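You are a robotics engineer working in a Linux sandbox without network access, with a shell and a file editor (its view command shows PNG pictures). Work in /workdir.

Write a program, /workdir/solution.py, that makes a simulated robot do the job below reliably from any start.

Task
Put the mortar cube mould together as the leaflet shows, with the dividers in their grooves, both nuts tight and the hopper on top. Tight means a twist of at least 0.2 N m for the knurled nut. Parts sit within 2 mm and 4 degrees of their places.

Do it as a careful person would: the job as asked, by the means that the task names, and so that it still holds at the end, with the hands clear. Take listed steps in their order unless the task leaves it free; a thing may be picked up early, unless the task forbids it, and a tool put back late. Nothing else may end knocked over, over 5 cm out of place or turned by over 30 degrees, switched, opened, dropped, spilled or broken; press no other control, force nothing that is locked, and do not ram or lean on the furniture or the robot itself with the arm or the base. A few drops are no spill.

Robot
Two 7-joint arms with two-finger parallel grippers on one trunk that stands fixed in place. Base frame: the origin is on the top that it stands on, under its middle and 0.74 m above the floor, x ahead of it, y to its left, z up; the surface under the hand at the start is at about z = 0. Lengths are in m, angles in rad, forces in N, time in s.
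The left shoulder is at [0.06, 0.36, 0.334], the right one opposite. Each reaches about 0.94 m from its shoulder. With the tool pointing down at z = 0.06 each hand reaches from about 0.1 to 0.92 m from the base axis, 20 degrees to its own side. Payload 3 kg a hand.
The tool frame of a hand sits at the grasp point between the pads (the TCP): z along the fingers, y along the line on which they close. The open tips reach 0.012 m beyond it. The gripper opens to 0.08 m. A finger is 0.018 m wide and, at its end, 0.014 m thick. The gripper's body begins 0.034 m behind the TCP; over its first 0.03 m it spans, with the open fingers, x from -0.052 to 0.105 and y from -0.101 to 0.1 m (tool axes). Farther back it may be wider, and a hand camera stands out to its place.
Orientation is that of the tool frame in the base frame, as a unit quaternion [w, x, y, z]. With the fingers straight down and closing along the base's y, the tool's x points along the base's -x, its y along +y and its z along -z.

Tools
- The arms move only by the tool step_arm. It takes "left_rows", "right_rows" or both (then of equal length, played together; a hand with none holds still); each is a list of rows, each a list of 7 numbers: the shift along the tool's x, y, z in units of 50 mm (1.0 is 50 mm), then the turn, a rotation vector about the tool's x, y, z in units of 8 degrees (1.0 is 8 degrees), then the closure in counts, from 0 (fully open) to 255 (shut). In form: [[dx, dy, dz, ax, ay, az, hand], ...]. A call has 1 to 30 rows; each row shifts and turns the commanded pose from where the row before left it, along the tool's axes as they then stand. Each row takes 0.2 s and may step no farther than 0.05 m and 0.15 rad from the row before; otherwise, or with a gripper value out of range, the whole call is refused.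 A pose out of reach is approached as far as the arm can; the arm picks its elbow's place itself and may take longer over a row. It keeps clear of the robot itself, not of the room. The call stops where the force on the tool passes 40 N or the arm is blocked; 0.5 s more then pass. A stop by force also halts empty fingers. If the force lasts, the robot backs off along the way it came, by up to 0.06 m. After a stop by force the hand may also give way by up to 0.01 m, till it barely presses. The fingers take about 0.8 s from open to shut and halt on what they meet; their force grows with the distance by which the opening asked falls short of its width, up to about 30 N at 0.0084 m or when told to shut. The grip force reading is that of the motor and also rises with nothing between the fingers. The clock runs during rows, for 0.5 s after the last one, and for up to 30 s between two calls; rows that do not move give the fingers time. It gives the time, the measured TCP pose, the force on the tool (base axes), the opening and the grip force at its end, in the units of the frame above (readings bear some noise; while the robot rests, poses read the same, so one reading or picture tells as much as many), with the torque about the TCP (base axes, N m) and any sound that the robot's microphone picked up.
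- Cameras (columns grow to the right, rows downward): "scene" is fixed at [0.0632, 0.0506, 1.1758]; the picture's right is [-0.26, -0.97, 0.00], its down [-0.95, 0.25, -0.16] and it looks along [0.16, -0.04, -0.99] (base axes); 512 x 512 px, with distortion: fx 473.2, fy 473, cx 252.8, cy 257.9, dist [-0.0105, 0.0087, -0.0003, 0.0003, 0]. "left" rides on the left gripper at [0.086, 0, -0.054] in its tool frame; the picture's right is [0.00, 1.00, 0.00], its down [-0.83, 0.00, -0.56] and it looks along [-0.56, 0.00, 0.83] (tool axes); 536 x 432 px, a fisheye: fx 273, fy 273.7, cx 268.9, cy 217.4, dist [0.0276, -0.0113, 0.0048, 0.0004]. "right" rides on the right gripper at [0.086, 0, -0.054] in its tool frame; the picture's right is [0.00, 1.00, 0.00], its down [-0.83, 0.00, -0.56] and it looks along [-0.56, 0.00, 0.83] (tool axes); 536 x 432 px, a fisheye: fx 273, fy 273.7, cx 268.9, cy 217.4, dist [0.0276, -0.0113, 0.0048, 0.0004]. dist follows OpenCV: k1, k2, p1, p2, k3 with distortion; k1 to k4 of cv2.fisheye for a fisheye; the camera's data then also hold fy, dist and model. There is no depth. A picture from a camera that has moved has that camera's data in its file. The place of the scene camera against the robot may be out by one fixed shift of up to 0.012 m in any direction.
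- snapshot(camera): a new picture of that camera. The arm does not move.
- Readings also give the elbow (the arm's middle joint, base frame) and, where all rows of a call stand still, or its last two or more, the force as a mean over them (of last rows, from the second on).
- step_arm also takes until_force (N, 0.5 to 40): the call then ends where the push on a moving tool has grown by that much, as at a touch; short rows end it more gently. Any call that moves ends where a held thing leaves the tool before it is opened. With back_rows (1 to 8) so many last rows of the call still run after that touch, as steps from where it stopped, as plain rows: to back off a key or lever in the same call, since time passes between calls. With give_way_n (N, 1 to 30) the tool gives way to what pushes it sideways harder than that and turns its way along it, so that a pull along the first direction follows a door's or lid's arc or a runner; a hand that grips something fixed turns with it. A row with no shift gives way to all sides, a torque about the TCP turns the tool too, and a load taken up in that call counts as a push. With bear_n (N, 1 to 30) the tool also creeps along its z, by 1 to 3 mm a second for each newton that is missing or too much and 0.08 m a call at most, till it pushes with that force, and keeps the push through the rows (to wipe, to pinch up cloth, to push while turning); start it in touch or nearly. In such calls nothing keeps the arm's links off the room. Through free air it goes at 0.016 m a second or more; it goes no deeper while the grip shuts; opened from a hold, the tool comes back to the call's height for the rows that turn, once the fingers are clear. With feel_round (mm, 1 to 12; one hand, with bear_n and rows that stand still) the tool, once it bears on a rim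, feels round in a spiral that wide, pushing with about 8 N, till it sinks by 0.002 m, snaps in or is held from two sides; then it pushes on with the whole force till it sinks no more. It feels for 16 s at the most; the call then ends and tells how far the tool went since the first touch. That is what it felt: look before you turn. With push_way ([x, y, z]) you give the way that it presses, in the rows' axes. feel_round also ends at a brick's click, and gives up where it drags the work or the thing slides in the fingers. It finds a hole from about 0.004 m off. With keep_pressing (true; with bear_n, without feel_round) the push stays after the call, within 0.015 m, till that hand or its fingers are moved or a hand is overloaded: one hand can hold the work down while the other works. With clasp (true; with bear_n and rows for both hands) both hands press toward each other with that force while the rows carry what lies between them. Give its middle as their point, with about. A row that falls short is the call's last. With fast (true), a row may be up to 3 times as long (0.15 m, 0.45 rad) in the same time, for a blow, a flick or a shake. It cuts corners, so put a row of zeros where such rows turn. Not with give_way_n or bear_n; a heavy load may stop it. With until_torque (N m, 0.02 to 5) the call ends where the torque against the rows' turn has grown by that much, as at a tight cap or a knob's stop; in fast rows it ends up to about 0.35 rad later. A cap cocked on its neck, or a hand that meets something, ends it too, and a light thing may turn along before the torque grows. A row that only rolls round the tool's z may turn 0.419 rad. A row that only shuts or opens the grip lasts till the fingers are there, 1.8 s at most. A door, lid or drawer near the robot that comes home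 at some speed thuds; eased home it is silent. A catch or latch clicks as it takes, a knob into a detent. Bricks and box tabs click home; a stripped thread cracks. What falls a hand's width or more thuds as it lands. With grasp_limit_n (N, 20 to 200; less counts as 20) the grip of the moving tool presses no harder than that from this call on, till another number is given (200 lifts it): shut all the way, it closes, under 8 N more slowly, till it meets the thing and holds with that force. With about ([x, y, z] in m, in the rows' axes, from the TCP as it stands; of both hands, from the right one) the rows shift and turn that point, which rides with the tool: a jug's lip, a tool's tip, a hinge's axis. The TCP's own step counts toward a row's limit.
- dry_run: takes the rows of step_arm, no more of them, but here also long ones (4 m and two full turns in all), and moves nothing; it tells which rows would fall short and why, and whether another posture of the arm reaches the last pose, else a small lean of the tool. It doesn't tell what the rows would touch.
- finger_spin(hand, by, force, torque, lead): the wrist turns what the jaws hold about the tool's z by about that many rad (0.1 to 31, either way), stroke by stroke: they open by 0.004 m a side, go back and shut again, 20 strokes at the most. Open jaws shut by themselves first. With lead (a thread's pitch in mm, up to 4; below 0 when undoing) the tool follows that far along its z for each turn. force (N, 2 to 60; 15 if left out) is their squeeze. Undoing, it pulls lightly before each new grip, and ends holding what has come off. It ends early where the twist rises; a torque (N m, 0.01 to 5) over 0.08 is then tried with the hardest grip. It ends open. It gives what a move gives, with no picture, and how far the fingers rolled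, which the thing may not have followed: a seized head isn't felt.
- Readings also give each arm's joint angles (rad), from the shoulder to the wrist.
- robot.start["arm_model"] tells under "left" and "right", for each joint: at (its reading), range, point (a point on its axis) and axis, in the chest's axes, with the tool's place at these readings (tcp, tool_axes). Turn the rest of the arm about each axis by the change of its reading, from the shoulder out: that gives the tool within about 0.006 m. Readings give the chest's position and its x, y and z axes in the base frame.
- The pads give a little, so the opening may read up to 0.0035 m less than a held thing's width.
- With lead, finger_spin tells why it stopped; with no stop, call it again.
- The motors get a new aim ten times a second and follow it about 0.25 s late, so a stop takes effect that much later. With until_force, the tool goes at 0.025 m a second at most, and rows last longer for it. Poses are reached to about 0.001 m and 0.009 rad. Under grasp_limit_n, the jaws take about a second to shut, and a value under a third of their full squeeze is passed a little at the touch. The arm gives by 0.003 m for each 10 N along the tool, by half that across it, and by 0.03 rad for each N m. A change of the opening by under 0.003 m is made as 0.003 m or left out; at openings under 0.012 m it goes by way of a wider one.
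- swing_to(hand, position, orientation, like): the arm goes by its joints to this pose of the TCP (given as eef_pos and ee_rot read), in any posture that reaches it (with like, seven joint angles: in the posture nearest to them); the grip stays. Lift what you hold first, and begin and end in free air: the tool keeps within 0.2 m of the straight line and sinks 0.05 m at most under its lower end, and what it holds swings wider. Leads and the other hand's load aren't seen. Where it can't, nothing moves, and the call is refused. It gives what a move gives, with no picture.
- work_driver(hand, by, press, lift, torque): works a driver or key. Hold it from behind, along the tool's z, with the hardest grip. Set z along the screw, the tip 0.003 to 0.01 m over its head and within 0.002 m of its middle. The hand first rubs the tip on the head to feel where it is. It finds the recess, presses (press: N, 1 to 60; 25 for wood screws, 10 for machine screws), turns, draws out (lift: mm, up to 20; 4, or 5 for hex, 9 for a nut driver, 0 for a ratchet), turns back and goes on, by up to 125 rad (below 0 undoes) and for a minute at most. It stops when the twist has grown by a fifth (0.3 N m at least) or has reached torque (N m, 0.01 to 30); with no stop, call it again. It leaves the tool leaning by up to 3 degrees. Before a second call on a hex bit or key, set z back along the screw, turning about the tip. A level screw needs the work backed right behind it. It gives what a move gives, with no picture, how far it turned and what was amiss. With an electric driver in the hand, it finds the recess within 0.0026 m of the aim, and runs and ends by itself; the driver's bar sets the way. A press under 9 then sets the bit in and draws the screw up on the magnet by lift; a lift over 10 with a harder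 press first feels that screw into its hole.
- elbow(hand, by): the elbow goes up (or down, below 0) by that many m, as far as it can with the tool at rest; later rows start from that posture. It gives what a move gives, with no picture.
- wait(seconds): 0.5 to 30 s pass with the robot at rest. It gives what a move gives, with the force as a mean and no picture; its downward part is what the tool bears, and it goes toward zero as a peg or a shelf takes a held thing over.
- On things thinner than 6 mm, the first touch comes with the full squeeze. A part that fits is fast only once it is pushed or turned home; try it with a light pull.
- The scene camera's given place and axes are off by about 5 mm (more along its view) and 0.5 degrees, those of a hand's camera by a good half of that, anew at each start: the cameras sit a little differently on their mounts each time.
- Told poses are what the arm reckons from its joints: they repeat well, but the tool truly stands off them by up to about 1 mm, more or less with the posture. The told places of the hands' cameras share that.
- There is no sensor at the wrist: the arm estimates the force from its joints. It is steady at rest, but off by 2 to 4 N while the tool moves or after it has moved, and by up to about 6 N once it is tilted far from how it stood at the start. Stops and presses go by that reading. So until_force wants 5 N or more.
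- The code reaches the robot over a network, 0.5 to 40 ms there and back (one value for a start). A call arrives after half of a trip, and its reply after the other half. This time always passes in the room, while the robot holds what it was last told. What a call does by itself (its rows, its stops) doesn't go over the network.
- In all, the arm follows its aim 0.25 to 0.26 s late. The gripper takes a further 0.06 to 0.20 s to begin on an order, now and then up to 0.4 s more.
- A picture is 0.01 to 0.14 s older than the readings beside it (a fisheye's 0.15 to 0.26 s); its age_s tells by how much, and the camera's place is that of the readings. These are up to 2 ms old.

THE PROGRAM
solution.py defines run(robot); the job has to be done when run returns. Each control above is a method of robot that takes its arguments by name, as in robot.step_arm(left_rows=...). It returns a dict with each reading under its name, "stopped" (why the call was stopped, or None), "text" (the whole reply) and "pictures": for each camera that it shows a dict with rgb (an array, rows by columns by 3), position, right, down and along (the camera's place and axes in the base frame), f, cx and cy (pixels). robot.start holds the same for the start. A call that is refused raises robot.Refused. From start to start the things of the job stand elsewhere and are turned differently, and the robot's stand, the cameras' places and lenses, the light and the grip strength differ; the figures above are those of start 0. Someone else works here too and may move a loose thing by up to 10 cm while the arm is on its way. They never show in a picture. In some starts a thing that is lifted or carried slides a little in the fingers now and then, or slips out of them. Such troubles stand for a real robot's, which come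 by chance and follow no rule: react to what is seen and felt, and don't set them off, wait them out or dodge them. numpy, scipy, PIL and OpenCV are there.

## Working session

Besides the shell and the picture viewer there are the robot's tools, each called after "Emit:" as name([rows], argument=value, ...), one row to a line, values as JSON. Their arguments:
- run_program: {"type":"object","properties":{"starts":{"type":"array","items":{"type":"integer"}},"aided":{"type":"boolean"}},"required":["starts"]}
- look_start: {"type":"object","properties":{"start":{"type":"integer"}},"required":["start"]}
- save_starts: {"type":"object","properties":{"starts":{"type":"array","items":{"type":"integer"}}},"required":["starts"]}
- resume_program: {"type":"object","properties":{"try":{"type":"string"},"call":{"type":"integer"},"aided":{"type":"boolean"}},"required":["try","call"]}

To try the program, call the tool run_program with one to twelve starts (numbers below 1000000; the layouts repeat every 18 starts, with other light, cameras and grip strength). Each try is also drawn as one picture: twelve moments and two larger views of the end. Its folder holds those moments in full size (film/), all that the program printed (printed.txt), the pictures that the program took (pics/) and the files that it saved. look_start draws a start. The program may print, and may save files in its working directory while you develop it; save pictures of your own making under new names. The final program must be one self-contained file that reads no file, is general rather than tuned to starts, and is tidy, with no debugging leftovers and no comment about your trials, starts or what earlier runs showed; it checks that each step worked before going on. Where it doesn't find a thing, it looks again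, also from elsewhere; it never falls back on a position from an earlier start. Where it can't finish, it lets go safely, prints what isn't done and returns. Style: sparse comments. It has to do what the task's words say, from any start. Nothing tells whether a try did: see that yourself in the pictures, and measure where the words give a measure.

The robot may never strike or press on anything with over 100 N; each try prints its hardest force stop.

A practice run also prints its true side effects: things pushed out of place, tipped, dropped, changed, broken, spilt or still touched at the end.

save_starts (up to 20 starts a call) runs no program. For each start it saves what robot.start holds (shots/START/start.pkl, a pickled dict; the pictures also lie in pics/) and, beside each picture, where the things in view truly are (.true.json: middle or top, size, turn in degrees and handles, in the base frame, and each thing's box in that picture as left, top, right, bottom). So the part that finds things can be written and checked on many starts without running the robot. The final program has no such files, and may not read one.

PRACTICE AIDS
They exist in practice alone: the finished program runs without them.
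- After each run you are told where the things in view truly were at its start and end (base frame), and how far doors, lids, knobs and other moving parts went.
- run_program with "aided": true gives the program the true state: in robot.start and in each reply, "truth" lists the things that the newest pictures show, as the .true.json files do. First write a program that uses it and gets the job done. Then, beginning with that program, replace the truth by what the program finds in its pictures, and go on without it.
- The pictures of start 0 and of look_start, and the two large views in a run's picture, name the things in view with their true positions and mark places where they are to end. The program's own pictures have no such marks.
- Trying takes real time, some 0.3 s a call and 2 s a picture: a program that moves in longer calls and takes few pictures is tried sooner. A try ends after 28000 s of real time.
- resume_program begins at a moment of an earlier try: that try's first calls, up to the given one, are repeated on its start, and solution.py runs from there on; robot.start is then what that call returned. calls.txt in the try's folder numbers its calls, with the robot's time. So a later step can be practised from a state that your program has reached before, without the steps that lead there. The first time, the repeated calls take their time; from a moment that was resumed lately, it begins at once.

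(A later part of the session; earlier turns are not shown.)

View /workdir/tmp/m.png

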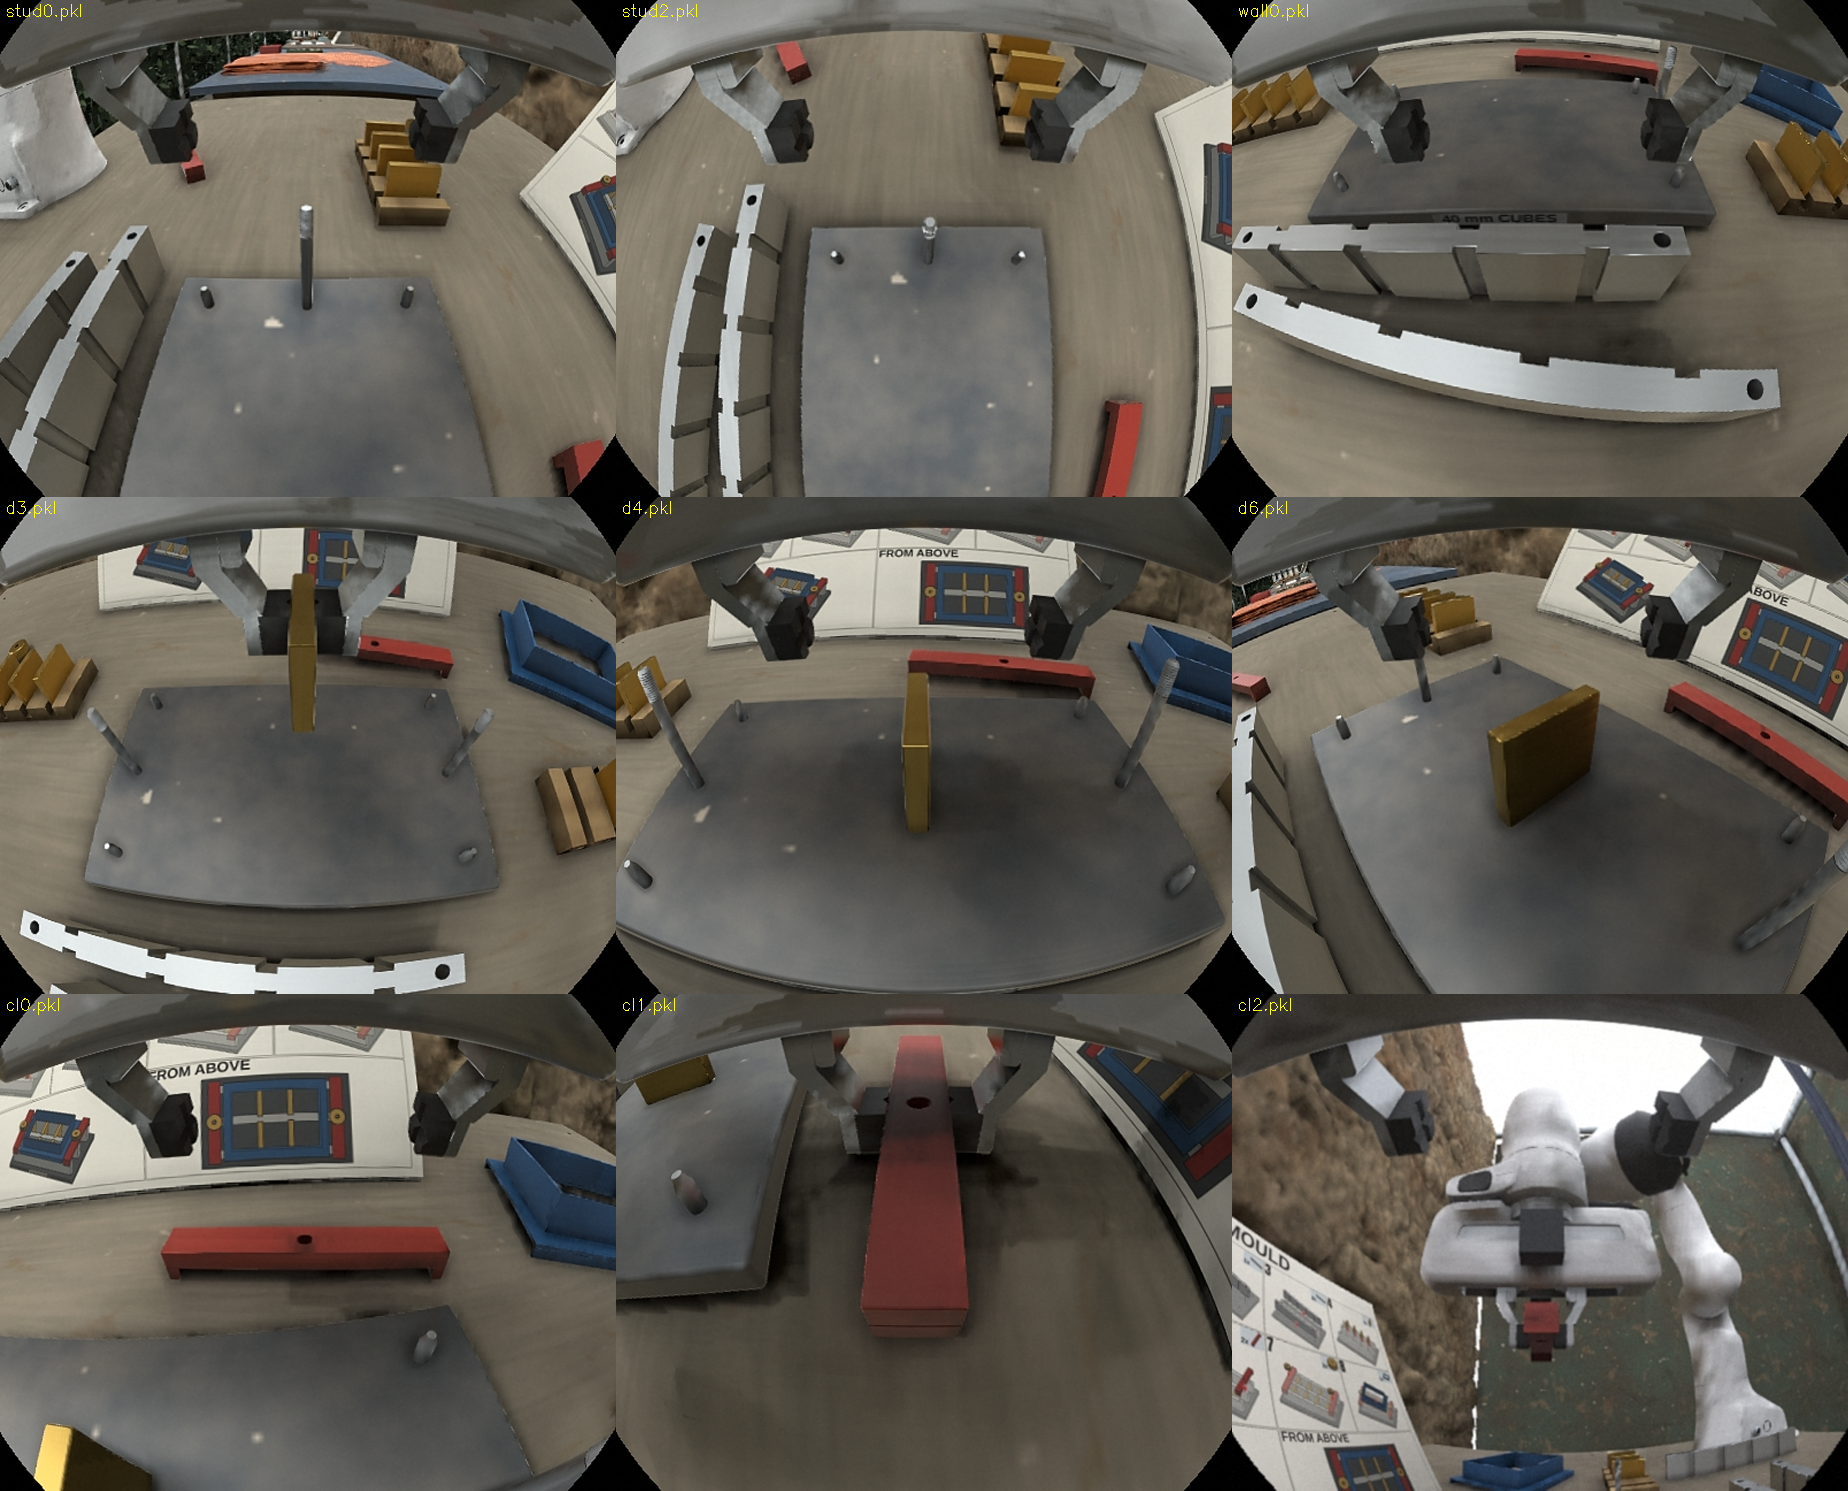

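View /workdir/tmp/m1.png

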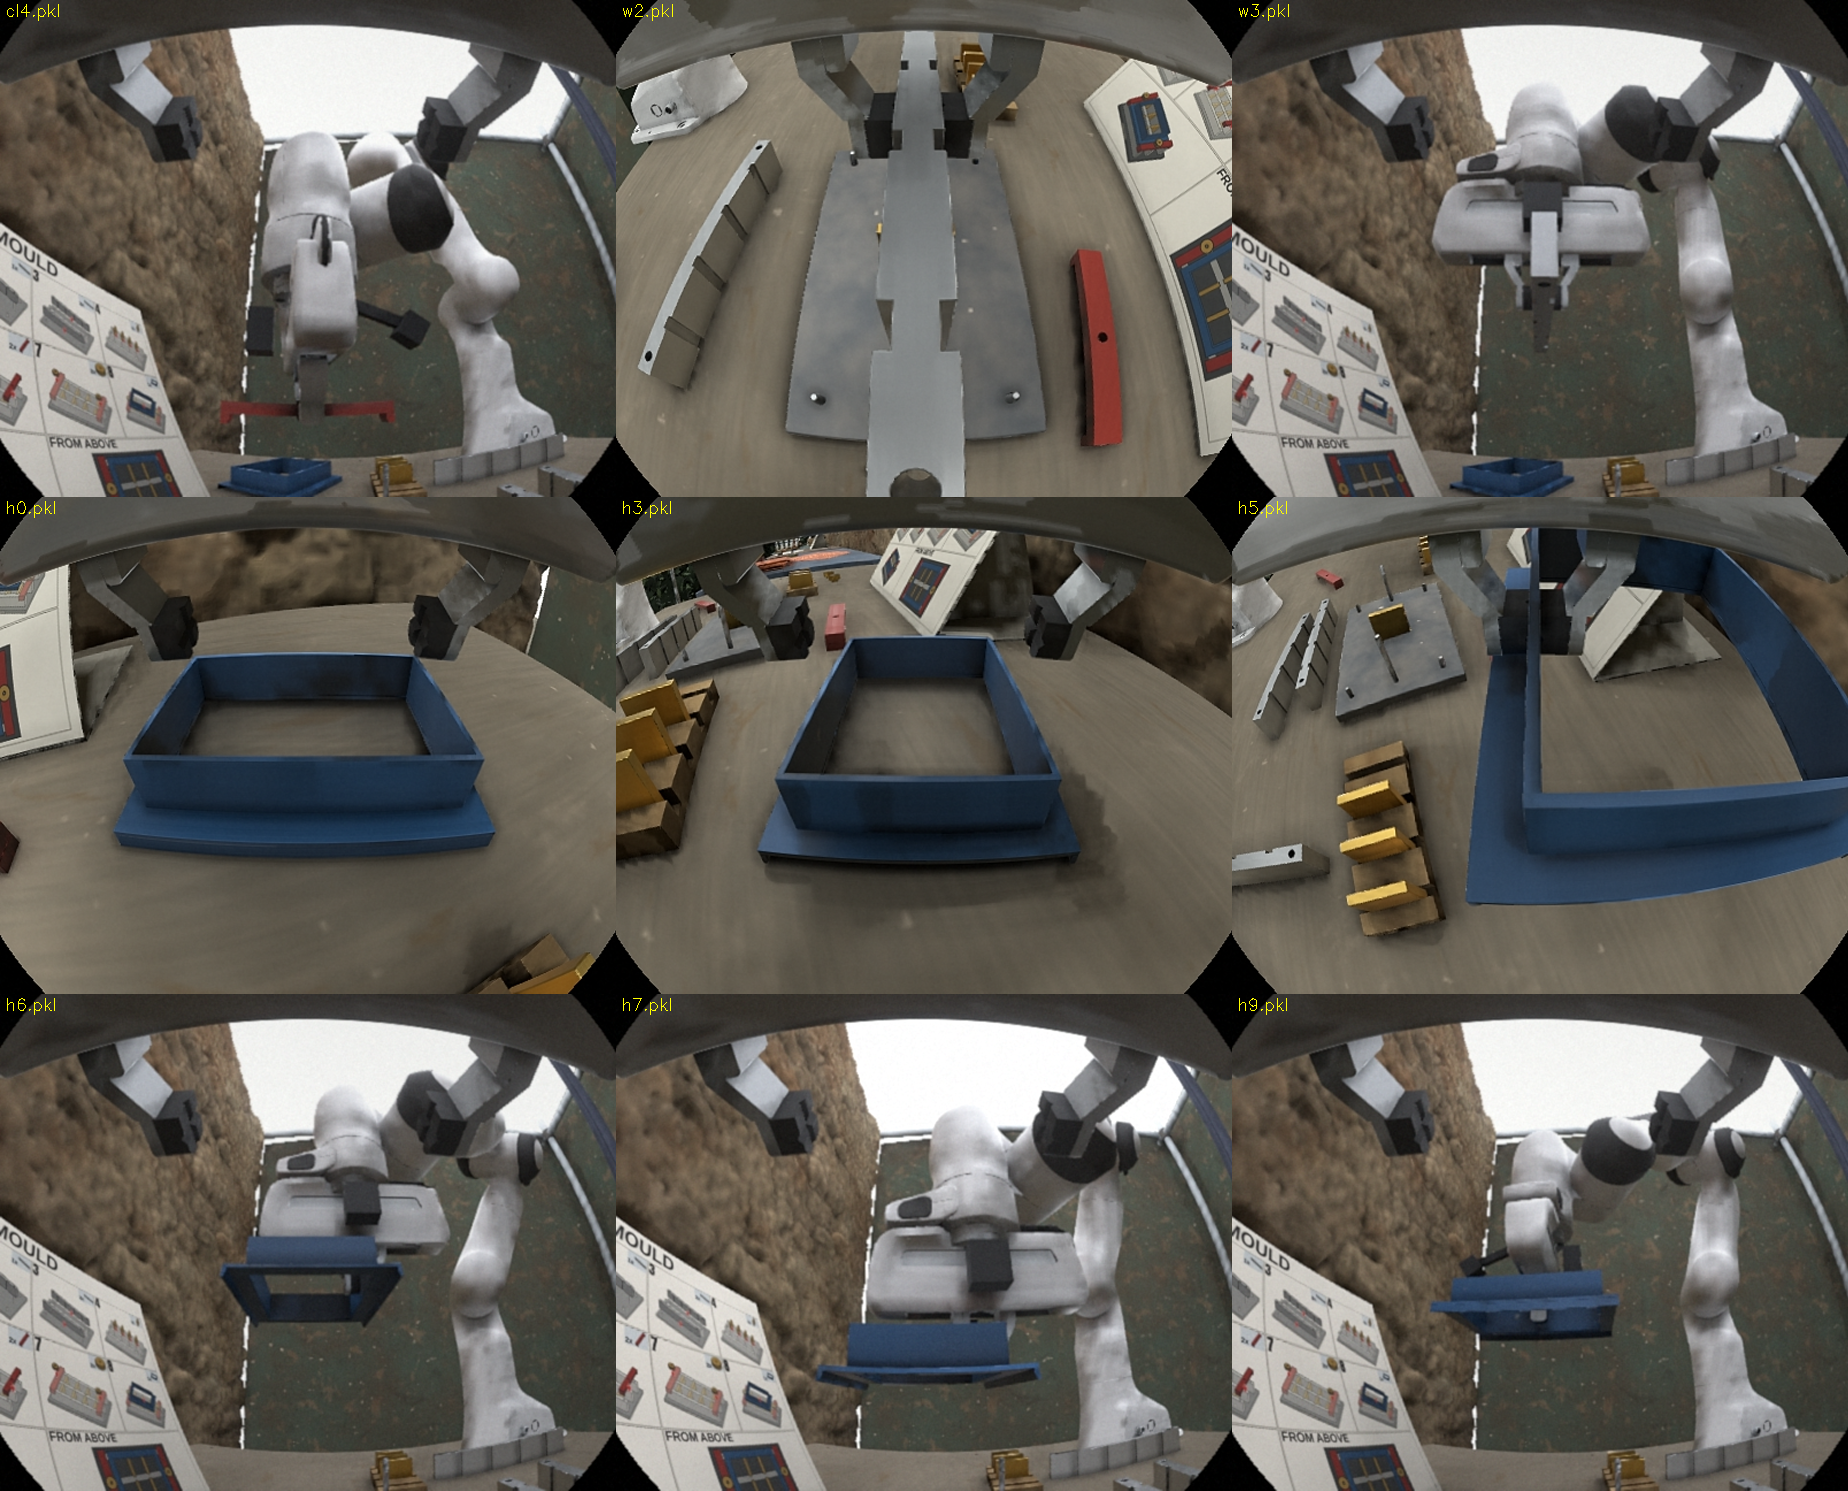

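```bash
cd /workdir; mkdir -p src; cat > src/a_geom.py <<'E'
"""Assembles the six-gang mortar cube mould with two arms and their hand cameras."""
import itertools

import cv2
import numpy as np
from scipy.spatial import cKDTree
from scipy.spatial.transform import Rotation

MM = 1e-3
DEG = np.pi / 180
HANDS = ("left", "right")


# ---------------------------------------------------------------- frames

def rot(v):
    return cv2.Rodrigues(np.array(v, float))[0]


def rotvec(R):
    return Rotation.from_matrix(R[:3, :3]).as_rotvec()


def frame(p=(0, 0, 0), R=None):
    T = np.eye(4)
    T[:3, 3] = p
    if R is not None:
        T[:3, :3] = R
    return T


def flat(x, y, z=0.0, yaw=0.0):
    return frame((x, y, z), rot((0, 0, yaw)))


def inv(T):
    return frame(-T[:3, :3].T @ T[:3, 3], T[:3, :3].T)


def apply(T, P):
    return np.asarray(P, float) @ T[:3, :3].T + T[:3, 3]


def nudge(v):
    return frame(v[:3], rot(v[3:]))


def shifted(T, d):
    return frame(d) @ T


def raised(T, dz):
    return frame((0, 0, dz)) @ T


def yaw_of(T):
    return np.arctan2(T[1, 0], T[0, 0])


def tilt_of(T):
    return np.arccos(np.clip(T[2, 2], -1, 1))


def wrap(a, period=2 * np.pi):
    return (a + period / 2) % period - period / 2


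def apart(A, B):
    return np.linalg.norm(A[:3, 3] - B[:3, 3]), np.linalg.norm(rotvec(A[:3, :3].T @ B[:3, :3]))


def between(A, B, s):
    turn = rotvec(A[:3, :3].T @ B[:3, :3])
    return frame(A[:3, 3] + s * (B[:3, 3] - A[:3, 3]), A[:3, :3] @ rot(s * turn))


def unit(v):
    return v / (np.linalg.norm(v, axis=-1, keepdims=True) + 1e-12)


HALF_TURN = flat(0, 0, 0, np.pi)
DOWN = frame(R=np.diag([-1.0, 1.0, -1.0]))


def pitched(a):
    return frame(R=rot((0, a, 0)))


class Shape:
    """Boxes (for sight lines and clearance) and edges (for fitting) of a rigid thing, given in mm."""

    def __init__(self, spacing=2.0):
        self.spacing = spacing
        self.boxes = np.zeros((0, 2, 3))
        self.points = np.zeros((0, 3))
        self.tangents = np.zeros((0, 3))
        self.edge_ids = np.zeros(0, int)
        self.radii = np.zeros(0)

    def box(self, x, y, z):
        corners = np.sort(np.array([x, y, z], float).T, axis=0) * MM
        self.boxes = np.concatenate([self.boxes, corners[None]])

    def _add(self, points, tangents, radius=0.0):
        n = len(points)
        self.points = np.vstack([self.points, points * MM])
        self.tangents = np.vstack([self.tangents, unit(np.broadcast_to(tangents, (n, 3)))])
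        self.edge_ids = np.r_[self.edge_ids, np.full(n, self.edge_ids.max(initial=-1) + 1)]
        self.radii = np.r_[self.radii, np.full(n, radius * MM)]

    def line(self, a, b, radius=0.0):
        a, b = np.array(a, float), np.array(b, float)
        n = max(1, int(np.linalg.norm(b - a) / self.spacing - 0.37))
        self._add(a + np.outer((np.arange(n) + 1) / (n + 1), b - a), b - a, radius)

    def loop(self, outline, z):
        for a, b in zip(outline, outline[1:] + outline[:1]):
            self.line((*a, z), (*b, z))

    def prism(self, outline, z0, z1):
        self.loop(outline, z0)
        self.loop(outline, z1)
        for p in outline:
            self.line((*p, z0), (*p, z1))

    def ring(self, x, y, z, r):
        n = max(14, int(2 * np.pi * r / self.spacing))
        a = np.arange(n) * 2 * np.pi / n
        self._add(np.c_[x + r * np.cos(a), y + r * np.sin(a), np.full(n, z)],
                  np.c_[-np.sin(a), np.cos(a), np.zeros(n)])

    def rod(self, x, y, z0, z1, r):
        for side in (r, -r):
            self.line((x, y, z0), (x, y, z1), side)

    def outline_from(self, eye):
        """Edge points, with those of round rods moved to the outline seen from eye."""
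        sight = self.points - eye
        return self.points + self.radii[:, None] * unit(np.cross(self.tangents, sight))


def rectangle(a, b):
    return [(a, b), (-a, b), (-a, -b), (a, -b)]


def hidden_by(boxes, T, eye, P, shrink=0.25 * MM):
    """Which points lie behind one of the boxes, whose frame is T."""
    back = inv(T)
    e = apply(back, eye)
    d = apply(back, P) - e
    d = 1 / np.where(np.abs(d) < 1e-9, 1e-9, d)[:, None]
    t0, t1 = (boxes[:, 0] + shrink - e) * d, (boxes[:, 1] - shrink - e) * d
    near, far = np.minimum(t0, t1).max(2), np.maximum(t0, t1).min(2)
    return ((near < far) & (far > 0) & (near < 1)).any(1)
E
cat > src/c_view.py <<'E'


# ---------------------------------------------------------------- pictures and edge fitting

class Thing:
    """A shape at a pose: in the base frame, or in the tool frame of the hand that holds it."""

    def __init__(self, kind, pose, shape=None):
        self.kind, self.pose = kind, pose
        self.shape = shape or SHAPES[kind]
        self.hand = None
        self.seat = None

    @property
    def xy(self):
        return self.pose[:2, 3]


def finger_boxes(opening, margin=0.0):
    fingers = Shape()
    for s in (1, -1):
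        for x, y0, y1, z0, z1 in FINGER:
            inner = opening / MM / 2 + y0 - (margin if y0 else 0)
            fingers.box((-x - margin, x + margin), (s * inner, s * (opening / MM / 2 + y1 + margin)),
                        (z0, z1 + margin))
    return fingers.boxes


class View:
    """A picture, its camera and what of the robot is in the way."""

    def __init__(self, picture, trim, tool=None, opening=0.08, balls=None):
        self.rgb = np.asarray(picture["rgb"]).astype(np.float32)
        self.smooth = cv2.GaussianBlur(np.sqrt(self.rgb + 8) * 20, (0, 0), 0.6)
        self.focal = np.array([picture["f"], picture.get("fy", picture["f"])])
        self.centre = np.array([picture["cx"], picture["cy"]])
        self.dist = np.array(picture.get("dist", np.zeros(5)), float)
        self.fisheye = picture.get("model") == "fisheye"
        u, _, vt = np.linalg.svd(np.array([picture["right"], picture["down"], picture["along"]]).T)
        self.told = frame(picture["position"], u @ vt)
        self.trim, self.tool, self.opening = trim, tool, opening
        self.free = self._free_pixels(balls)

    @property
    def pose(self):
        return self.told @ self.trim

    @property
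    def eye(self):
        return self.pose[:3, 3]

    def _free_pixels(self, balls):
        h, w = self.rgb.shape[:2]
        free = np.zeros((h, w), np.uint8)
        free[3:-3, 3:-3] = 1
        if self.fisheye:
            v, u = np.mgrid[:h, :w]
            free[np.hypot(u - w / 2, v - h / 2) > 0.535 * w] = 0
        if balls is not None:
            sight = apply(inv(self.pose), balls[:, :3])
            reach = np.linalg.norm(sight, axis=1)
            for uv, z, d, r in zip(self.project(balls[:, :3]), sight[:, 2], reach, balls[:, 3]):
                if z > 0.15 * d and d > r and np.abs(uv).max() < 3000:
                    size = self.focal[0] * np.arcsin(r / d) * (1.12 if self.fisheye else (d / z) ** 2)
                    cv2.circle(free, (int(uv[0]), int(uv[1])), int(size), 0, -1)
        return free

    def project(self, P):
        C = apply(inv(self.pose), P)
        k = self.dist
        if self.fisheye:
            r = np.hypot(C[..., 0], C[..., 1]) + 1e-12
            a = np.minimum(np.arctan2(r, C[..., 2]), 1.6)
            b = a * a
            xy = C[..., :2] * (a * (1 + b * (k[0] + b * (k[1] + b * (k[2] + b * k[3])))) / r)[..., None]
        else:
            xy = C[..., :2] / np.maximum(C[..., 2:], 1e-3)
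            b = np.minimum((xy * xy).sum(-1, keepdims=True), 1.5)
            xy = xy * (1 + b * (k[0] + b * k[1]))
        return xy * self.focal + self.centre

    def shows(self, P, uv=None):
        """Which points fall on the picture with no part of the robot before them."""
        uv = self.project(P) if uv is None else uv
        h, w = self.free.shape
        u, v = np.clip(uv[:, 0], 0, w - 1).astype(int), np.clip(uv[:, 1], 0, h - 1).astype(int)
        ok = self.free[v, u] > 0
        if self.tool is not None and ok.any():
            boxes = np.concatenate([finger_boxes(self.opening, 1.5), PALM.boxes])
            ok[ok] = ~hidden_by(boxes, self.tool, self.eye, P[ok], 0)
        return ok

    def sample(self, uv, image=None):
        image = self.smooth if image is None else image
        return cv2.remap(image, uv.astype(np.float32), None, cv2.INTER_CUBIC, borderMode=cv2.BORDER_REPLICATE)

    def place(self, thing):
        return self.tool @ thing.pose if thing.hand else thing.pose


class Edges:
    """The edges of a thing that a view should show, and the picture's steps across them."""

    STEP = 0.5

    def __init__(self, view, thing, others=(), reach=4.0, crowd=2.5):
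        self.view, self.thing = view, thing
        T, shape = view.place(thing), thing.shape
        local = shape.outline_from(apply(inv(T), view.eye))
        P = apply(T, local)
        uv = view.project(P)
        keep = np.flatnonzero(view.shows(P, uv))
        for other in [thing] + [o for o in others if o is not thing]:
            if len(keep) and len(other.shape.boxes) and (view.tool is not None or not other.hand):
                shrink = 0.25 * MM if other is thing else 0.1 * MM
                keep = keep[~hidden_by(other.shape.boxes, view.place(other), view.eye, P[keep], shrink)]
        along = (view.project(P[keep] + shape.tangents[keep] @ T[:3, :3].T * 1e-4) - uv[keep]) * 1e4
        length = np.linalg.norm(along, axis=1) * shape.spacing * MM
        along = unit(along)
        normal = along[:, ::-1] * (1, -1)
        good = length > 0.25
        if len(keep) > 1 and crowd:
            i, j = cKDTree(uv[keep]).query_pairs(crowd + min(np.median(length), 6) / 2, output_type="ndarray").T
            gap = uv[keep][j] - uv[keep][i]
            ids = shape.edge_ids[keep]
            close = ((ids[i] != ids[j]) & (np.abs((along[i] * along[j]).sum(1)) > 0.9)
                     & (np.abs((gap * normal[i]).sum(1)) < crowd))
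            good[i[close]] = good[j[close]] = False
        self.index = keep[good]
        self.local, self.uv, self.normal = local[self.index], uv[self.index], normal[good]
        self.length = np.minimum(length[good], 4.0)
        self.offsets = np.arange(-reach - 1, reach + 1.01, self.STEP)
        self.strength = np.zeros((len(self.index), len(self.offsets)))
        if len(self.index):
            across = self.uv[:, None] + self.offsets[None, :, None] * self.normal[:, None]
            colour = sum(view.sample(across + s * along[good][:, None]) for s in (-1.2, 0, 1.2)) / 3
            slope = np.gradient(colour, self.STEP, axis=1)
            grey = slope.mean(2, keepdims=True)
            self.strength = np.sqrt(grey[..., 0] ** 2 + 3 * ((slope - grey) ** 2).mean(2))

    def __len__(self):
        return len(self.index)

    def jacobian(self):
        """Shift of each point across its edge, per step of the thing (own axes) and of the camera."""
        view, T = self.view, self.view.place(self.thing)
        P = apply(T, self.local)
        grad = np.stack([((view.project(P + e * 1e-5) - self.uv) * self.normal).sum(1) for e in np.eye(3)], 1) * 1e5
        own, cam = grad @ T[:3, :3], grad @ view.pose[:3, :3]
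        return (np.c_[own, np.cross(self.local, own)],
                -np.c_[cam, np.cross(apply(inv(view.pose), P), cam)])

    def peaks(self, count=3):
        s = self.strength
        a, b, c = s[:, :-2], s[:, 1:-1], s[:, 2:]
        height = np.where((b > a) & (b >= c) & (b > EDGE_FLOOR), b, 0)
        best = np.argsort(-height, axis=1)[:, :count]
        at = self.offsets[1:-1] + self.STEP * 0.5 * (a - c) / np.minimum(a - 2 * b + c, -1e-6)
        return np.take_along_axis(at, best, 1), np.take_along_axis(height, best, 1)

    def support(self, tolerance=1.0):
        """Length in pixels of the edges that are found where they should be."""
        if not len(self):
            return 0.0
        at, height = self.peaks()
        return float(self.length[((np.abs(at) < tolerance) & (height > 1.3 * EDGE_FLOOR)).any(1)].sum())


EDGE_FLOOR = 2.0


def support(views, thing, others=(), tolerance=1.0):
    """The share of a thing's edges that the views show in place, and their whole length in pixels."""
    edges = [Edges(v, thing, others, 2.5) for v in views]
    total = sum(e.length.sum() for e in edges)
    return sum(e.support(tolerance) for e in edges) / max(total, 1.0), total


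def search(views, thing, others, steps, reach):
    """Moves a thing by the one of the steps (six numbers each, own axes) that lays it on most edges."""
    score = np.zeros(len(steps))
    for view in views:
        e = Edges(view, thing, others, reach)
        if not len(e):
            continue
        rows = np.arange(len(e))[::max(1, len(e) // 250)]
        s = e.strength[rows]
        s = s / (s + 6)
        s = s - cv2.blur(s, (13, 1))
        s = cv2.blur(s, (3, 1))
        s[:, [0, -1]] = 0
        at = (steps @ e.jacobian()[0][rows].T - e.offsets[0]) / e.STEP
        at = np.clip(np.rint(at), 0, len(e.offsets) - 1).astype(int)
        score += s[np.arange(len(rows)), at] @ e.length[rows] * len(e) / len(rows)
    size = np.linalg.norm(steps / (np.abs(steps).max(0) + 1e-9), axis=1)
    thing.pose = thing.pose @ nudge(steps[np.argmax(score * (1 - 0.03 * size ** 2) - 1e-6 * size)])


def grid(*axes):
    """All steps within (range, pitch) on each of six axes; None keeps an axis still."""
    lines = [np.arange(-round(a[0] / a[1]), round(a[0] / a[1]) + 1) * a[1] if a else [0.0] for a in axes]
    return np.stack(np.meshgrid(*lines, indexing="ij"), -1).reshape(-1, 6)


def fit(views, free, others=(), trim_sigma=None, widths=(2.5, 1.5, 1.0)):
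    """Lays the edges of things on the pictures' edges; free lists (thing, six standard deviations).

    With trim_sigma, the mount of the views' camera is fitted as well. Returns the covariance."""
    sigma = np.concatenate([s for _, s in free] + [np.zeros(6) if trim_sigma is None else trim_sigma])
    prior = 1 / np.maximum(sigma, 1e-9) ** 2
    scene = list(others) + [t for t, _ in free if t not in others]
    moved = np.zeros(len(sigma))
    H = np.diag(prior)
    for width in widths:
        rows = []
        for view, (k, (thing, _)) in itertools.product(views, enumerate(free)):
            e = Edges(view, thing, scene, 1.5 * width + 1)
            if len(e):
                J = np.zeros((len(e), len(sigma)))
                J[:, 6 * k:6 * k + 6], J[:, -6:] = e.jacobian()
                rows.append((J, *e.peaks(), e.length / 6))
        if not rows:
            break
        J, at, height, length = (np.concatenate(part) for part in zip(*rows))
        step = np.zeros(len(sigma))
        for scale in width * np.array([1, 1, 0.8, 0.8, 0.6, 0.6, 0.6]):
            miss = at - (J @ step)[:, None]
            weight = height / (height + 6) / (1 + (miss / scale) ** 2) ** 2
            pick = np.arange(len(J)), np.argmax(weight, axis=1)
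            w = weight[pick] * length
            H = J.T @ (J * w[:, None]) + np.diag(prior)
            step = np.linalg.solve(H, J.T @ (w * at[pick]) - prior * moved)
        moved += step
        for k, (thing, _) in enumerate(free):
            thing.pose = thing.pose @ nudge(step[6 * k:6 * k + 6])
        if trim_sigma is not None:
            views[0].trim[:] = views[0].trim @ nudge(step[-6:])
    return np.linalg.inv(H)
E
cat > exp/shapes_dev.py <<'E'
D=dict(bx=120,by=75,bt=15,px=99,sr=3,st=76,dy=54,dr=3,dh=26,
 wl=109,ww=7,wh=40,hr=4,hr2=4,hx=99,g1=24,g2=72,gw=4.6,gd=3,
 vx=22.5,vy=4,vh=40,vt=6,vb=2.8,
 cl=68.5,cw=10,ct=18,cb=6,ci=62,cr=4,
 fx=83,fy=65.5,f0=6,f1=9,ht=39,ox=71,oy=50,ix=68,iy=47,sk=62.5,
 nr=13.3,nh=17,ni=3,
 rx=80,ry=30,rh=16,rs=4.6,rp=38)
def build(D):
    class P: pass
    d=P(); d.__dict__.update(D); S={}
    s=S['base']=Shape(); s.box((-d.bx,d.bx),(-d.by,d.by),(0,d.bt)); s.prism(rectangle(d.bx,d.by),0,d.bt)
    for x in (d.px,-d.px):
        s.rod(x,0,d.bt+1,d.st-2,d.sr); s.box((x-2,x+2),(-2,2),(d.bt,d.st))
        for y in (d.dy,-d.dy): s.rod(x,y,d.bt,d.bt+8,d.dr); s.box((x-2,x+2),(y-2,y+2),(d.bt,d.dh))
    for name,both in (('middle',1),('side',0)):
        s=S[name]=Shape(); G=[-d.g2,-d.g1,d.g1,d.g2]
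        face=[(-d.wl,d.ww)]+[p for g in G for p in ((g-d.gw,d.ww),(g-d.gw,d.ww-d.gd),(g+d.gw,d.ww-d.gd),(g+d.gw,d.ww))]+[(d.wl,d.ww)]
        s.prism(face+([(-x,-y) for x,y in face] if both else [(d.wl,-d.ww),(-d.wl,-d.ww)]),0,d.wh)
        s.box((-d.wl,d.wl),(-d.ww+both*d.gd,d.ww-d.gd),(0,d.wh))
        for a,b in zip([-d.wl]+[g+d.gw for g in G],[g-d.gw for g in G]+[d.wl]): s.box((a,b),(-d.ww,d.ww),(0,d.wh))
        for x in (d.hx,-d.hx): s.ring(x,0,d.wh,d.hr if both else d.hr2)
    s=S['divider']=Shape(1.5); s.box((-d.vx,d.vx),(-d.vy,d.vy),(d.vt,d.vh)); s.box((-d.vx,d.vx),(-d.vb,d.vb),(0,d.vh)); s.loop(rectangle(d.vx,d.vy),d.vh); s.loop(rectangle(d.vx,d.vb),0)
    for p in rectangle(d.vx,d.vy): s.line((*p,d.vt),(*p,d.vh))
    s=S['clamp']=Shape(); s.box((-d.cl,d.cl),(-d.cw,d.cw),(d.cb,d.ct)); s.loop(rectangle(d.cl,d.cw),d.ct); s.ring(0,0,d.ct,d.cr)
    for p in rectangle(d.cl,d.cw): s.line((*p,0),(*p,d.ct))
    for e in (1,-1):
        s.box((e*d.ci,e*d.cl),(-d.cw,d.cw),(0,d.ct)); s.line((-d.ci,e*d.cw,d.cb),(d.ci,e*d.cw,d.cb)); s.loop([(e*d.ci,d.cw),(e*d.cl,d.cw),(e*d.cl,-d.cw),(e*d.ci,-d.cw)],0)
        for f in (1,-1): s.line((e*d.ci,f*d.cw,0),(e*d.ci,f*d.cw,d.cb))
    s=S['hopper']=Shape(); s.prism(rectangle(d.ox,d.oy),d.f1,d.ht); s.prism(rectangle(d.ix,d.iy),d.f0,d.ht); s.loop(rectangle(d.fx,d.fy),d.f1)
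    for e in (1,-1):
        s.box((e*d.ix,e*d.ox),(-d.oy,d.oy),(d.f0,d.ht)); s.box((-d.ox,d.ox),(e*d.iy,e*d.oy),(d.f0,d.ht))
        s.box((e*d.ix,e*d.fx),(-d.fy,d.fy),(d.f0,d.f1)); s.box((-d.fx,d.fx),(e*d.iy,e*d.fy),(d.f0,d.f1)); s.box((-d.fx,d.fx),(e*d.sk,e*d.fy),(0,d.f1))
        s.line((-d.fx,e*d.fy,0),(d.fx,e*d.fy,0)); s.line((e*d.fx,-d.sk,d.f0),(e*d.fx,d.sk,d.f0))
        for f in (1,-1): s.line((e*d.fx,f*d.sk,0),(e*d.fx,f*d.sk,d.f0))
    s=S['nut']=Shape(1.5); s.ring(0,0,d.nh,d.nr); s.ring(0,0,0,d.nr); s.ring(0,0,d.nh,d.ni); s.rod(0,0,0,d.nh,d.nr)
    for a in np.radians([15,30,45,60,75]): s.box((-d.nr*np.cos(a),d.nr*np.cos(a)),(-d.nr*np.sin(a),d.nr*np.sin(a)),(0,d.nh))
    s=S['rack']=Shape(); G=[-1.5*d.rp,-.5*d.rp,.5*d.rp,1.5*d.rp]; s.box((-d.ry,d.ry),(-d.rx,d.rx),(0,6)); s.loop(rectangle(d.ry,d.rx),0)
    for a,b in zip([-d.rx]+[g+d.rs for g in G],[g-d.rs for g in G]+[d.rx]):
        s.box((-d.ry,d.ry),(a,b),(0,d.rh)); s.loop([(d.ry,a),(d.ry,b),(-d.ry,b),(-d.ry,a)],d.rh)
    return S
SHAPES=build(D)
FINGER=[(9,0,15,-12,12),(10,6,22,-24,-4),(11,10,28,-40,-18),(11,0,28,-40,-32)]
PALM=Shape(); PALM.box((-32,29),(-104,104),(-110,-35))
E
cat > exp/dev.py <<'E'
import pickle,glob,sys,os
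def _src(*fs):
    for f in fs: exec(compile(open('/workdir/'+f).read(),f,'exec'),globals())
_src('src/a_geom.py','exp/shapes_dev.py','src/c_view.py')
np.set_printoptions(suppress=True,linewidth=200,precision=2)
def tool_of(rd,h):
    q=rd[h+'_ee_rot']; return frame(rd[h+'_eef_pos'],Rotation.from_quat([*q[1:],q[0]]).as_matrix())
def load(f,trims):
    p=pickle.load(open(f,'rb')); h=p['cam']; v=View(p,trims[h],tool_of(p['read'],h),p['read'][h+'_gripper_width']); v.name=os.path.basename(f); v.hand=h; return v
def overlay(v,things,sc=2,crop=None,others=None):
    im=cv2.resize(v.rgb.astype(np.uint8)[...,::-1].copy(),None,fx=sc,fy=sc,interpolation=cv2.INTER_CUBIC)
    for t in things:
        e=Edges(v,t,others or things,2.5)
        if not len(e): continue
        at,hh=e.peaks(); ok=((np.abs(at)<1)&(hh>1.3*EDGE_FLOOR)).any(1)
        for uv,o in zip(e.uv,ok):
            cv2.circle(im,tuple(np.rint(((uv+.5)*sc-.5)*4).astype(int)),3,(0,255,0) if o else (255,0,255),-1,cv2.LINE_AA,2)
    if crop: im=im[crop[1]*sc:crop[3]*sc,crop[0]*sc:crop[2]*sc]
    return im[::-1,::-1] if v.fisheye else im
def sheet(ims,cols,out='/workdir/tmp/m.png'):
    H=max(i.shape[0] for i in ims);W=max(i.shape[1] for i in ims)
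    ims=[cv2.copyMakeBorder(np.ascontiguousarray(i),0,H-i.shape[0],0,W-i.shape[1],0) for i in ims]
    while len(ims)%cols: ims.append(np.zeros_like(ims[0]))
    cv2.imwrite(out,np.vstack([np.hstack(ims[r:r+cols]) for r in range(0,len(ims),cols)]))
E
cat > exp/dims.py <<'E'
exec(open('/workdir/exp/dev.py').read())
import time
trims={h:np.eye(4) for h in HANDS}
R='/workdir/runs/004_start0/'
V1=[load(R+f'{n}.pkl',trims) for n in [f'c{i}' for i in range(10)]+['stud0','stud1','stud2','wall0','wall1']]
V2=[load(R+f'{n}.pkl',trims) for n in ['d4','d5','d6','cl0']]
V3=[load(R+f'{n}.pkl',trims) for n in ['h0','h1','h2','h3']]
base=Thing('base',flat(.359,.008,0,-97*DEG)); mid=Thing('middle',flat(.254,.052,0,-98*DEG)); side=Thing('side',flat(.205,.033,0,-106*DEG))
clamp=Thing('clamp',flat(.471,-.074,0,75*DEG)); hop=Thing('hopper',flat(.457,-.311,0,-118*DEG)); div=Thing('divider',flat(.36,.001,.015,-7*DEG))
rack=Thing('rack',flat(.2963,-.2488,0,-7*DEG)); dv=[Thing('divider',rack.pose@frame((0,y*MM,.006))) for y in (-57,-19,19,57)]
PL=np.array([3*MM,3*MM,0,0,0,2*DEG])
t=time.time()
fit(V1,[(base,PL),(mid,PL),(side,PL),(clamp,PL)],trim_sigma=np.r_[[4*MM]*3,[.6*DEG]*3],widths=(6,5,4,2.5,1.5,1))
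print(time.time()-t,trims['right'][:3,3]*1e3,rotvec(trims['right'])/DEG)
sets=[(V1,[base,mid,side,clamp,hop,rack]+dv),(V2,[base,div,clamp,hop]),(V3,[hop,rack]+dv[:3])]
TH=[base,mid,side,clamp,hop,div,rack]+dv
keys=[k for k in D if k not in('dh','vt','nr','nh','ni','rp','bt','wh','ct','ht','vh')]
D0=dict(D)
for width in (5,4,3,2.5,2,1.5,1.2,1,1):
    S=build(D); dS={k:build({**D,k:D[k]+1e-4}) for k in keys}
    for t in TH: t.shape=S[t.kind]
    n=6*len(TH)+6+len(keys); rows=[]
    for V,things in sets:
        for v in V:
            for t in things:
                e=Edges(v,t,things,1.5*width+1)
                if not len(e): continue
                J=np.zeros((len(e),n)); a,b=e.jacobian(); k=TH.index(t); J[:,6*k:6*k+6]=a; J[:,6*len(TH):6*len(TH)+6]=b
                eye=apply(inv(t.pose),v.eye); p0=t.shape.outline_from(eye)
                for i,key in enumerate(keys):
                    p1=dS[key][t.kind].outline_from(eye)
                    if p1.shape==p0.shape: J[:,6*len(TH)+6+i]=(a[:,:3]*(p1-p0)[e.index]).sum(1)*1e4
                rows.append((J,*e.peaks(),e.length/6))
    J,at,height,length=(np.concatenate(p) for p in zip(*rows))
    sig=np.r_[np.tile([3*MM,3*MM,.3*MM,.1*DEG,.1*DEG,2*DEG],len(TH)),[3*MM]*3,[.5*DEG]*3,[2.]*len(keys)]
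    step=np.zeros(n)
    for scale in width*np.array([1,1,.8,.8,.6,.6,.6]):
        miss=at-(J@step)[:,None]; weight=height/(height+6)/(1+(miss/scale)**2)**2; pick=np.arange(len(J)),weight.argmax(1); w=weight[pick]*length
        H=J.T@(J*w[:,None])+np.diag(1/sig**2); step=np.linalg.solve(H,J.T@(w*at[pick]))
    for k,t in enumerate(TH): t.pose=t.pose@nudge(step[6*k:6*k+6])
    trims['right'][:]=trims['right']@nudge(step[6*len(TH):6*len(TH)+6])
    for i,k in enumerate(keys): D[k]+=step[6*len(TH)+6+i]
sd=np.sqrt(np.diag(np.linalg.inv(H)))[-len(keys):]
print(' '.join(f'{k}={D[k]:.2f}({s:.2f})' for k,s in zip(keys,sd)))
print(trims['right'][:3,3]*1e3,rotvec(trims['right'])/DEG)
for t in TH: print(t.kind,t.pose[:3,3]*1e3,rotvec(t.pose)/DEG)
S=build(D)
for t in TH: t.shape=S[t.kind]
pickle.dump((trims,D,[(t.kind,t.pose) for t in TH]),open('/workdir/tmp/cal0.pkl','wb'))
sheet([overlay(V1[7],sets[0][1]),overlay(V1[13],sets[0][1]),overlay(V2[3],sets[1][1]),overlay(V3[3],sets[2][1])],2)
E
python3 exp/dims.py
```

```text
1.812549352645874 [-0.11 -0.66 -5.38] [-0.33 -0.32  0.28]
bx=118.78(0.08) by=74.24(0.05) px=97.42(0.11) sr=2.79(0.06) st=75.98(2.00) dy=53.68(0.20) dr=2.65(0.15) wl=108.34(0.13) ww=6.88(0.02) hr=3.17(0.10) hr2=3.19(0.12) hx=97.52(0.12) g1=24.00(0.09) g2=71.63(0.11) gw=4.49(0.07) gd=2.94(0.06) vx=22.20(0.08) vy=3.63(0.05) vb=3.47(2.00) cl=68.26(0.18) cw=9.95(0.07) cb=8.24(0.14) ci=62.83(0.41) cr=3.19(0.20) fx=83.01(0.09) fy=64.54(0.08) f0=7.14(0.15) f1=9.93(0.09) ox=70.92(0.08) oy=49.83(0.07) ix=68.16(0.10) iy=47.03(0.07) sk=64.80(0.40) rx=77.82(0.11) ry=29.76(0.11) rh=17.59(0.18) rs=4.51(0.10)
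[-0.55  1.42 -4.54] [-0.01 -0.22  0.19]
base [359.     7.78   0.76] [ -0.23   0.07 -97.27]
middle [254.9   51.41   1.56] [ -0.18   0.02 -97.97]
side [205.3   32.43   1.56] [  -0.4     0.15 -105.54]
clamp [470.62 -73.59   0.85] [-0.13  0.01 74.44]
hopper [ 456.84 -310.91    1.04] [  -0.12    0.07 -118.38]
divider [361.13   1.93  14.53] [ 0.01 -0.03 -6.62]
rack [ 296.66 -248.85    1.5 ] [-0.27  0.01 -7.09]
divider [ 289.67 -305.18    6.97] [-0.07 -0.09 -7.38]
divider [ 294.25 -267.36    6.76] [ 0.01 -0.06 -7.19]
divider [ 299.   -229.87    6.53] [ 0.03 -0.05 -7.36]
divider [ 303.38 -191.67    7.03] [ 0.06 -0.01 -6.87]
```

```bash
cd /workdir; sed -i 's/\[3\*MM,3\*MM,.3\*MM,.1\*DEG,.1\*DEG,2\*DEG\]/[3*MM,3*MM,.001*MM,.001*DEG,.001*DEG,2*DEG]/' exp/dims.py; python3 exp/dims.py
```

```text
1.926633358001709 [-0.11 -0.66 -5.38] [-0.33 -0.32  0.28]
bx=118.75(0.07) by=74.32(0.04) px=97.45(0.10) sr=2.78(0.06) st=75.96(2.00) dy=53.99(0.21) dr=2.80(0.16) wl=108.87(0.14) ww=6.91(0.02) hr=3.15(0.11) hr2=3.11(0.13) hx=97.97(0.13) g1=23.99(0.09) g2=71.88(0.12) gw=4.41(0.07) gd=2.95(0.07) vx=21.97(0.07) vy=3.77(0.05) vb=3.78(0.18) cl=68.21(0.17) cw=9.98(0.07) cb=8.05(0.14) ci=62.87(0.41) cr=3.23(0.20) fx=83.02(0.09) fy=64.64(0.08) f0=7.29(0.14) f1=9.99(0.08) ox=70.90(0.08) oy=49.90(0.06) ix=68.21(0.10) iy=47.06(0.07) sk=64.90(0.39) rx=77.77(0.11) ry=29.71(0.10) rh=18.12(0.09) rs=4.51(0.09)
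[-0.78  0.2  -4.02] [-0.17 -0.2   0.22]
base [358.86   7.76  -0.  ] [ -0.    -0.   -97.23]
middle [254.64  51.62   0.  ] [ -0.    -0.   -98.01]
side [205.04  32.14   0.  ] [  -0.      0.   -105.52]
clamp [470.64 -73.76   0.  ] [-0.   0.  74.5]
hopper [ 456.9  -311.04    0.  ] [  -0.     0.  -118.4]
divider [360.71   1.26  15.  ] [ 0.   -0.   -7.27]
rack [ 296.36 -248.73    0.  ] [-0.   -0.   -6.95]
divider [ 289.63 -305.28    6.  ] [-0.   -0.   -7.76]
divider [ 294.24 -267.53    6.  ] [ 0.  -0.  -7.1]
divider [ 299.05 -229.91    6.  ] [ 0.   -0.   -7.03]
divider [ 303.51 -191.84    6.  ] [ 0.  -0.  -7.2]
```

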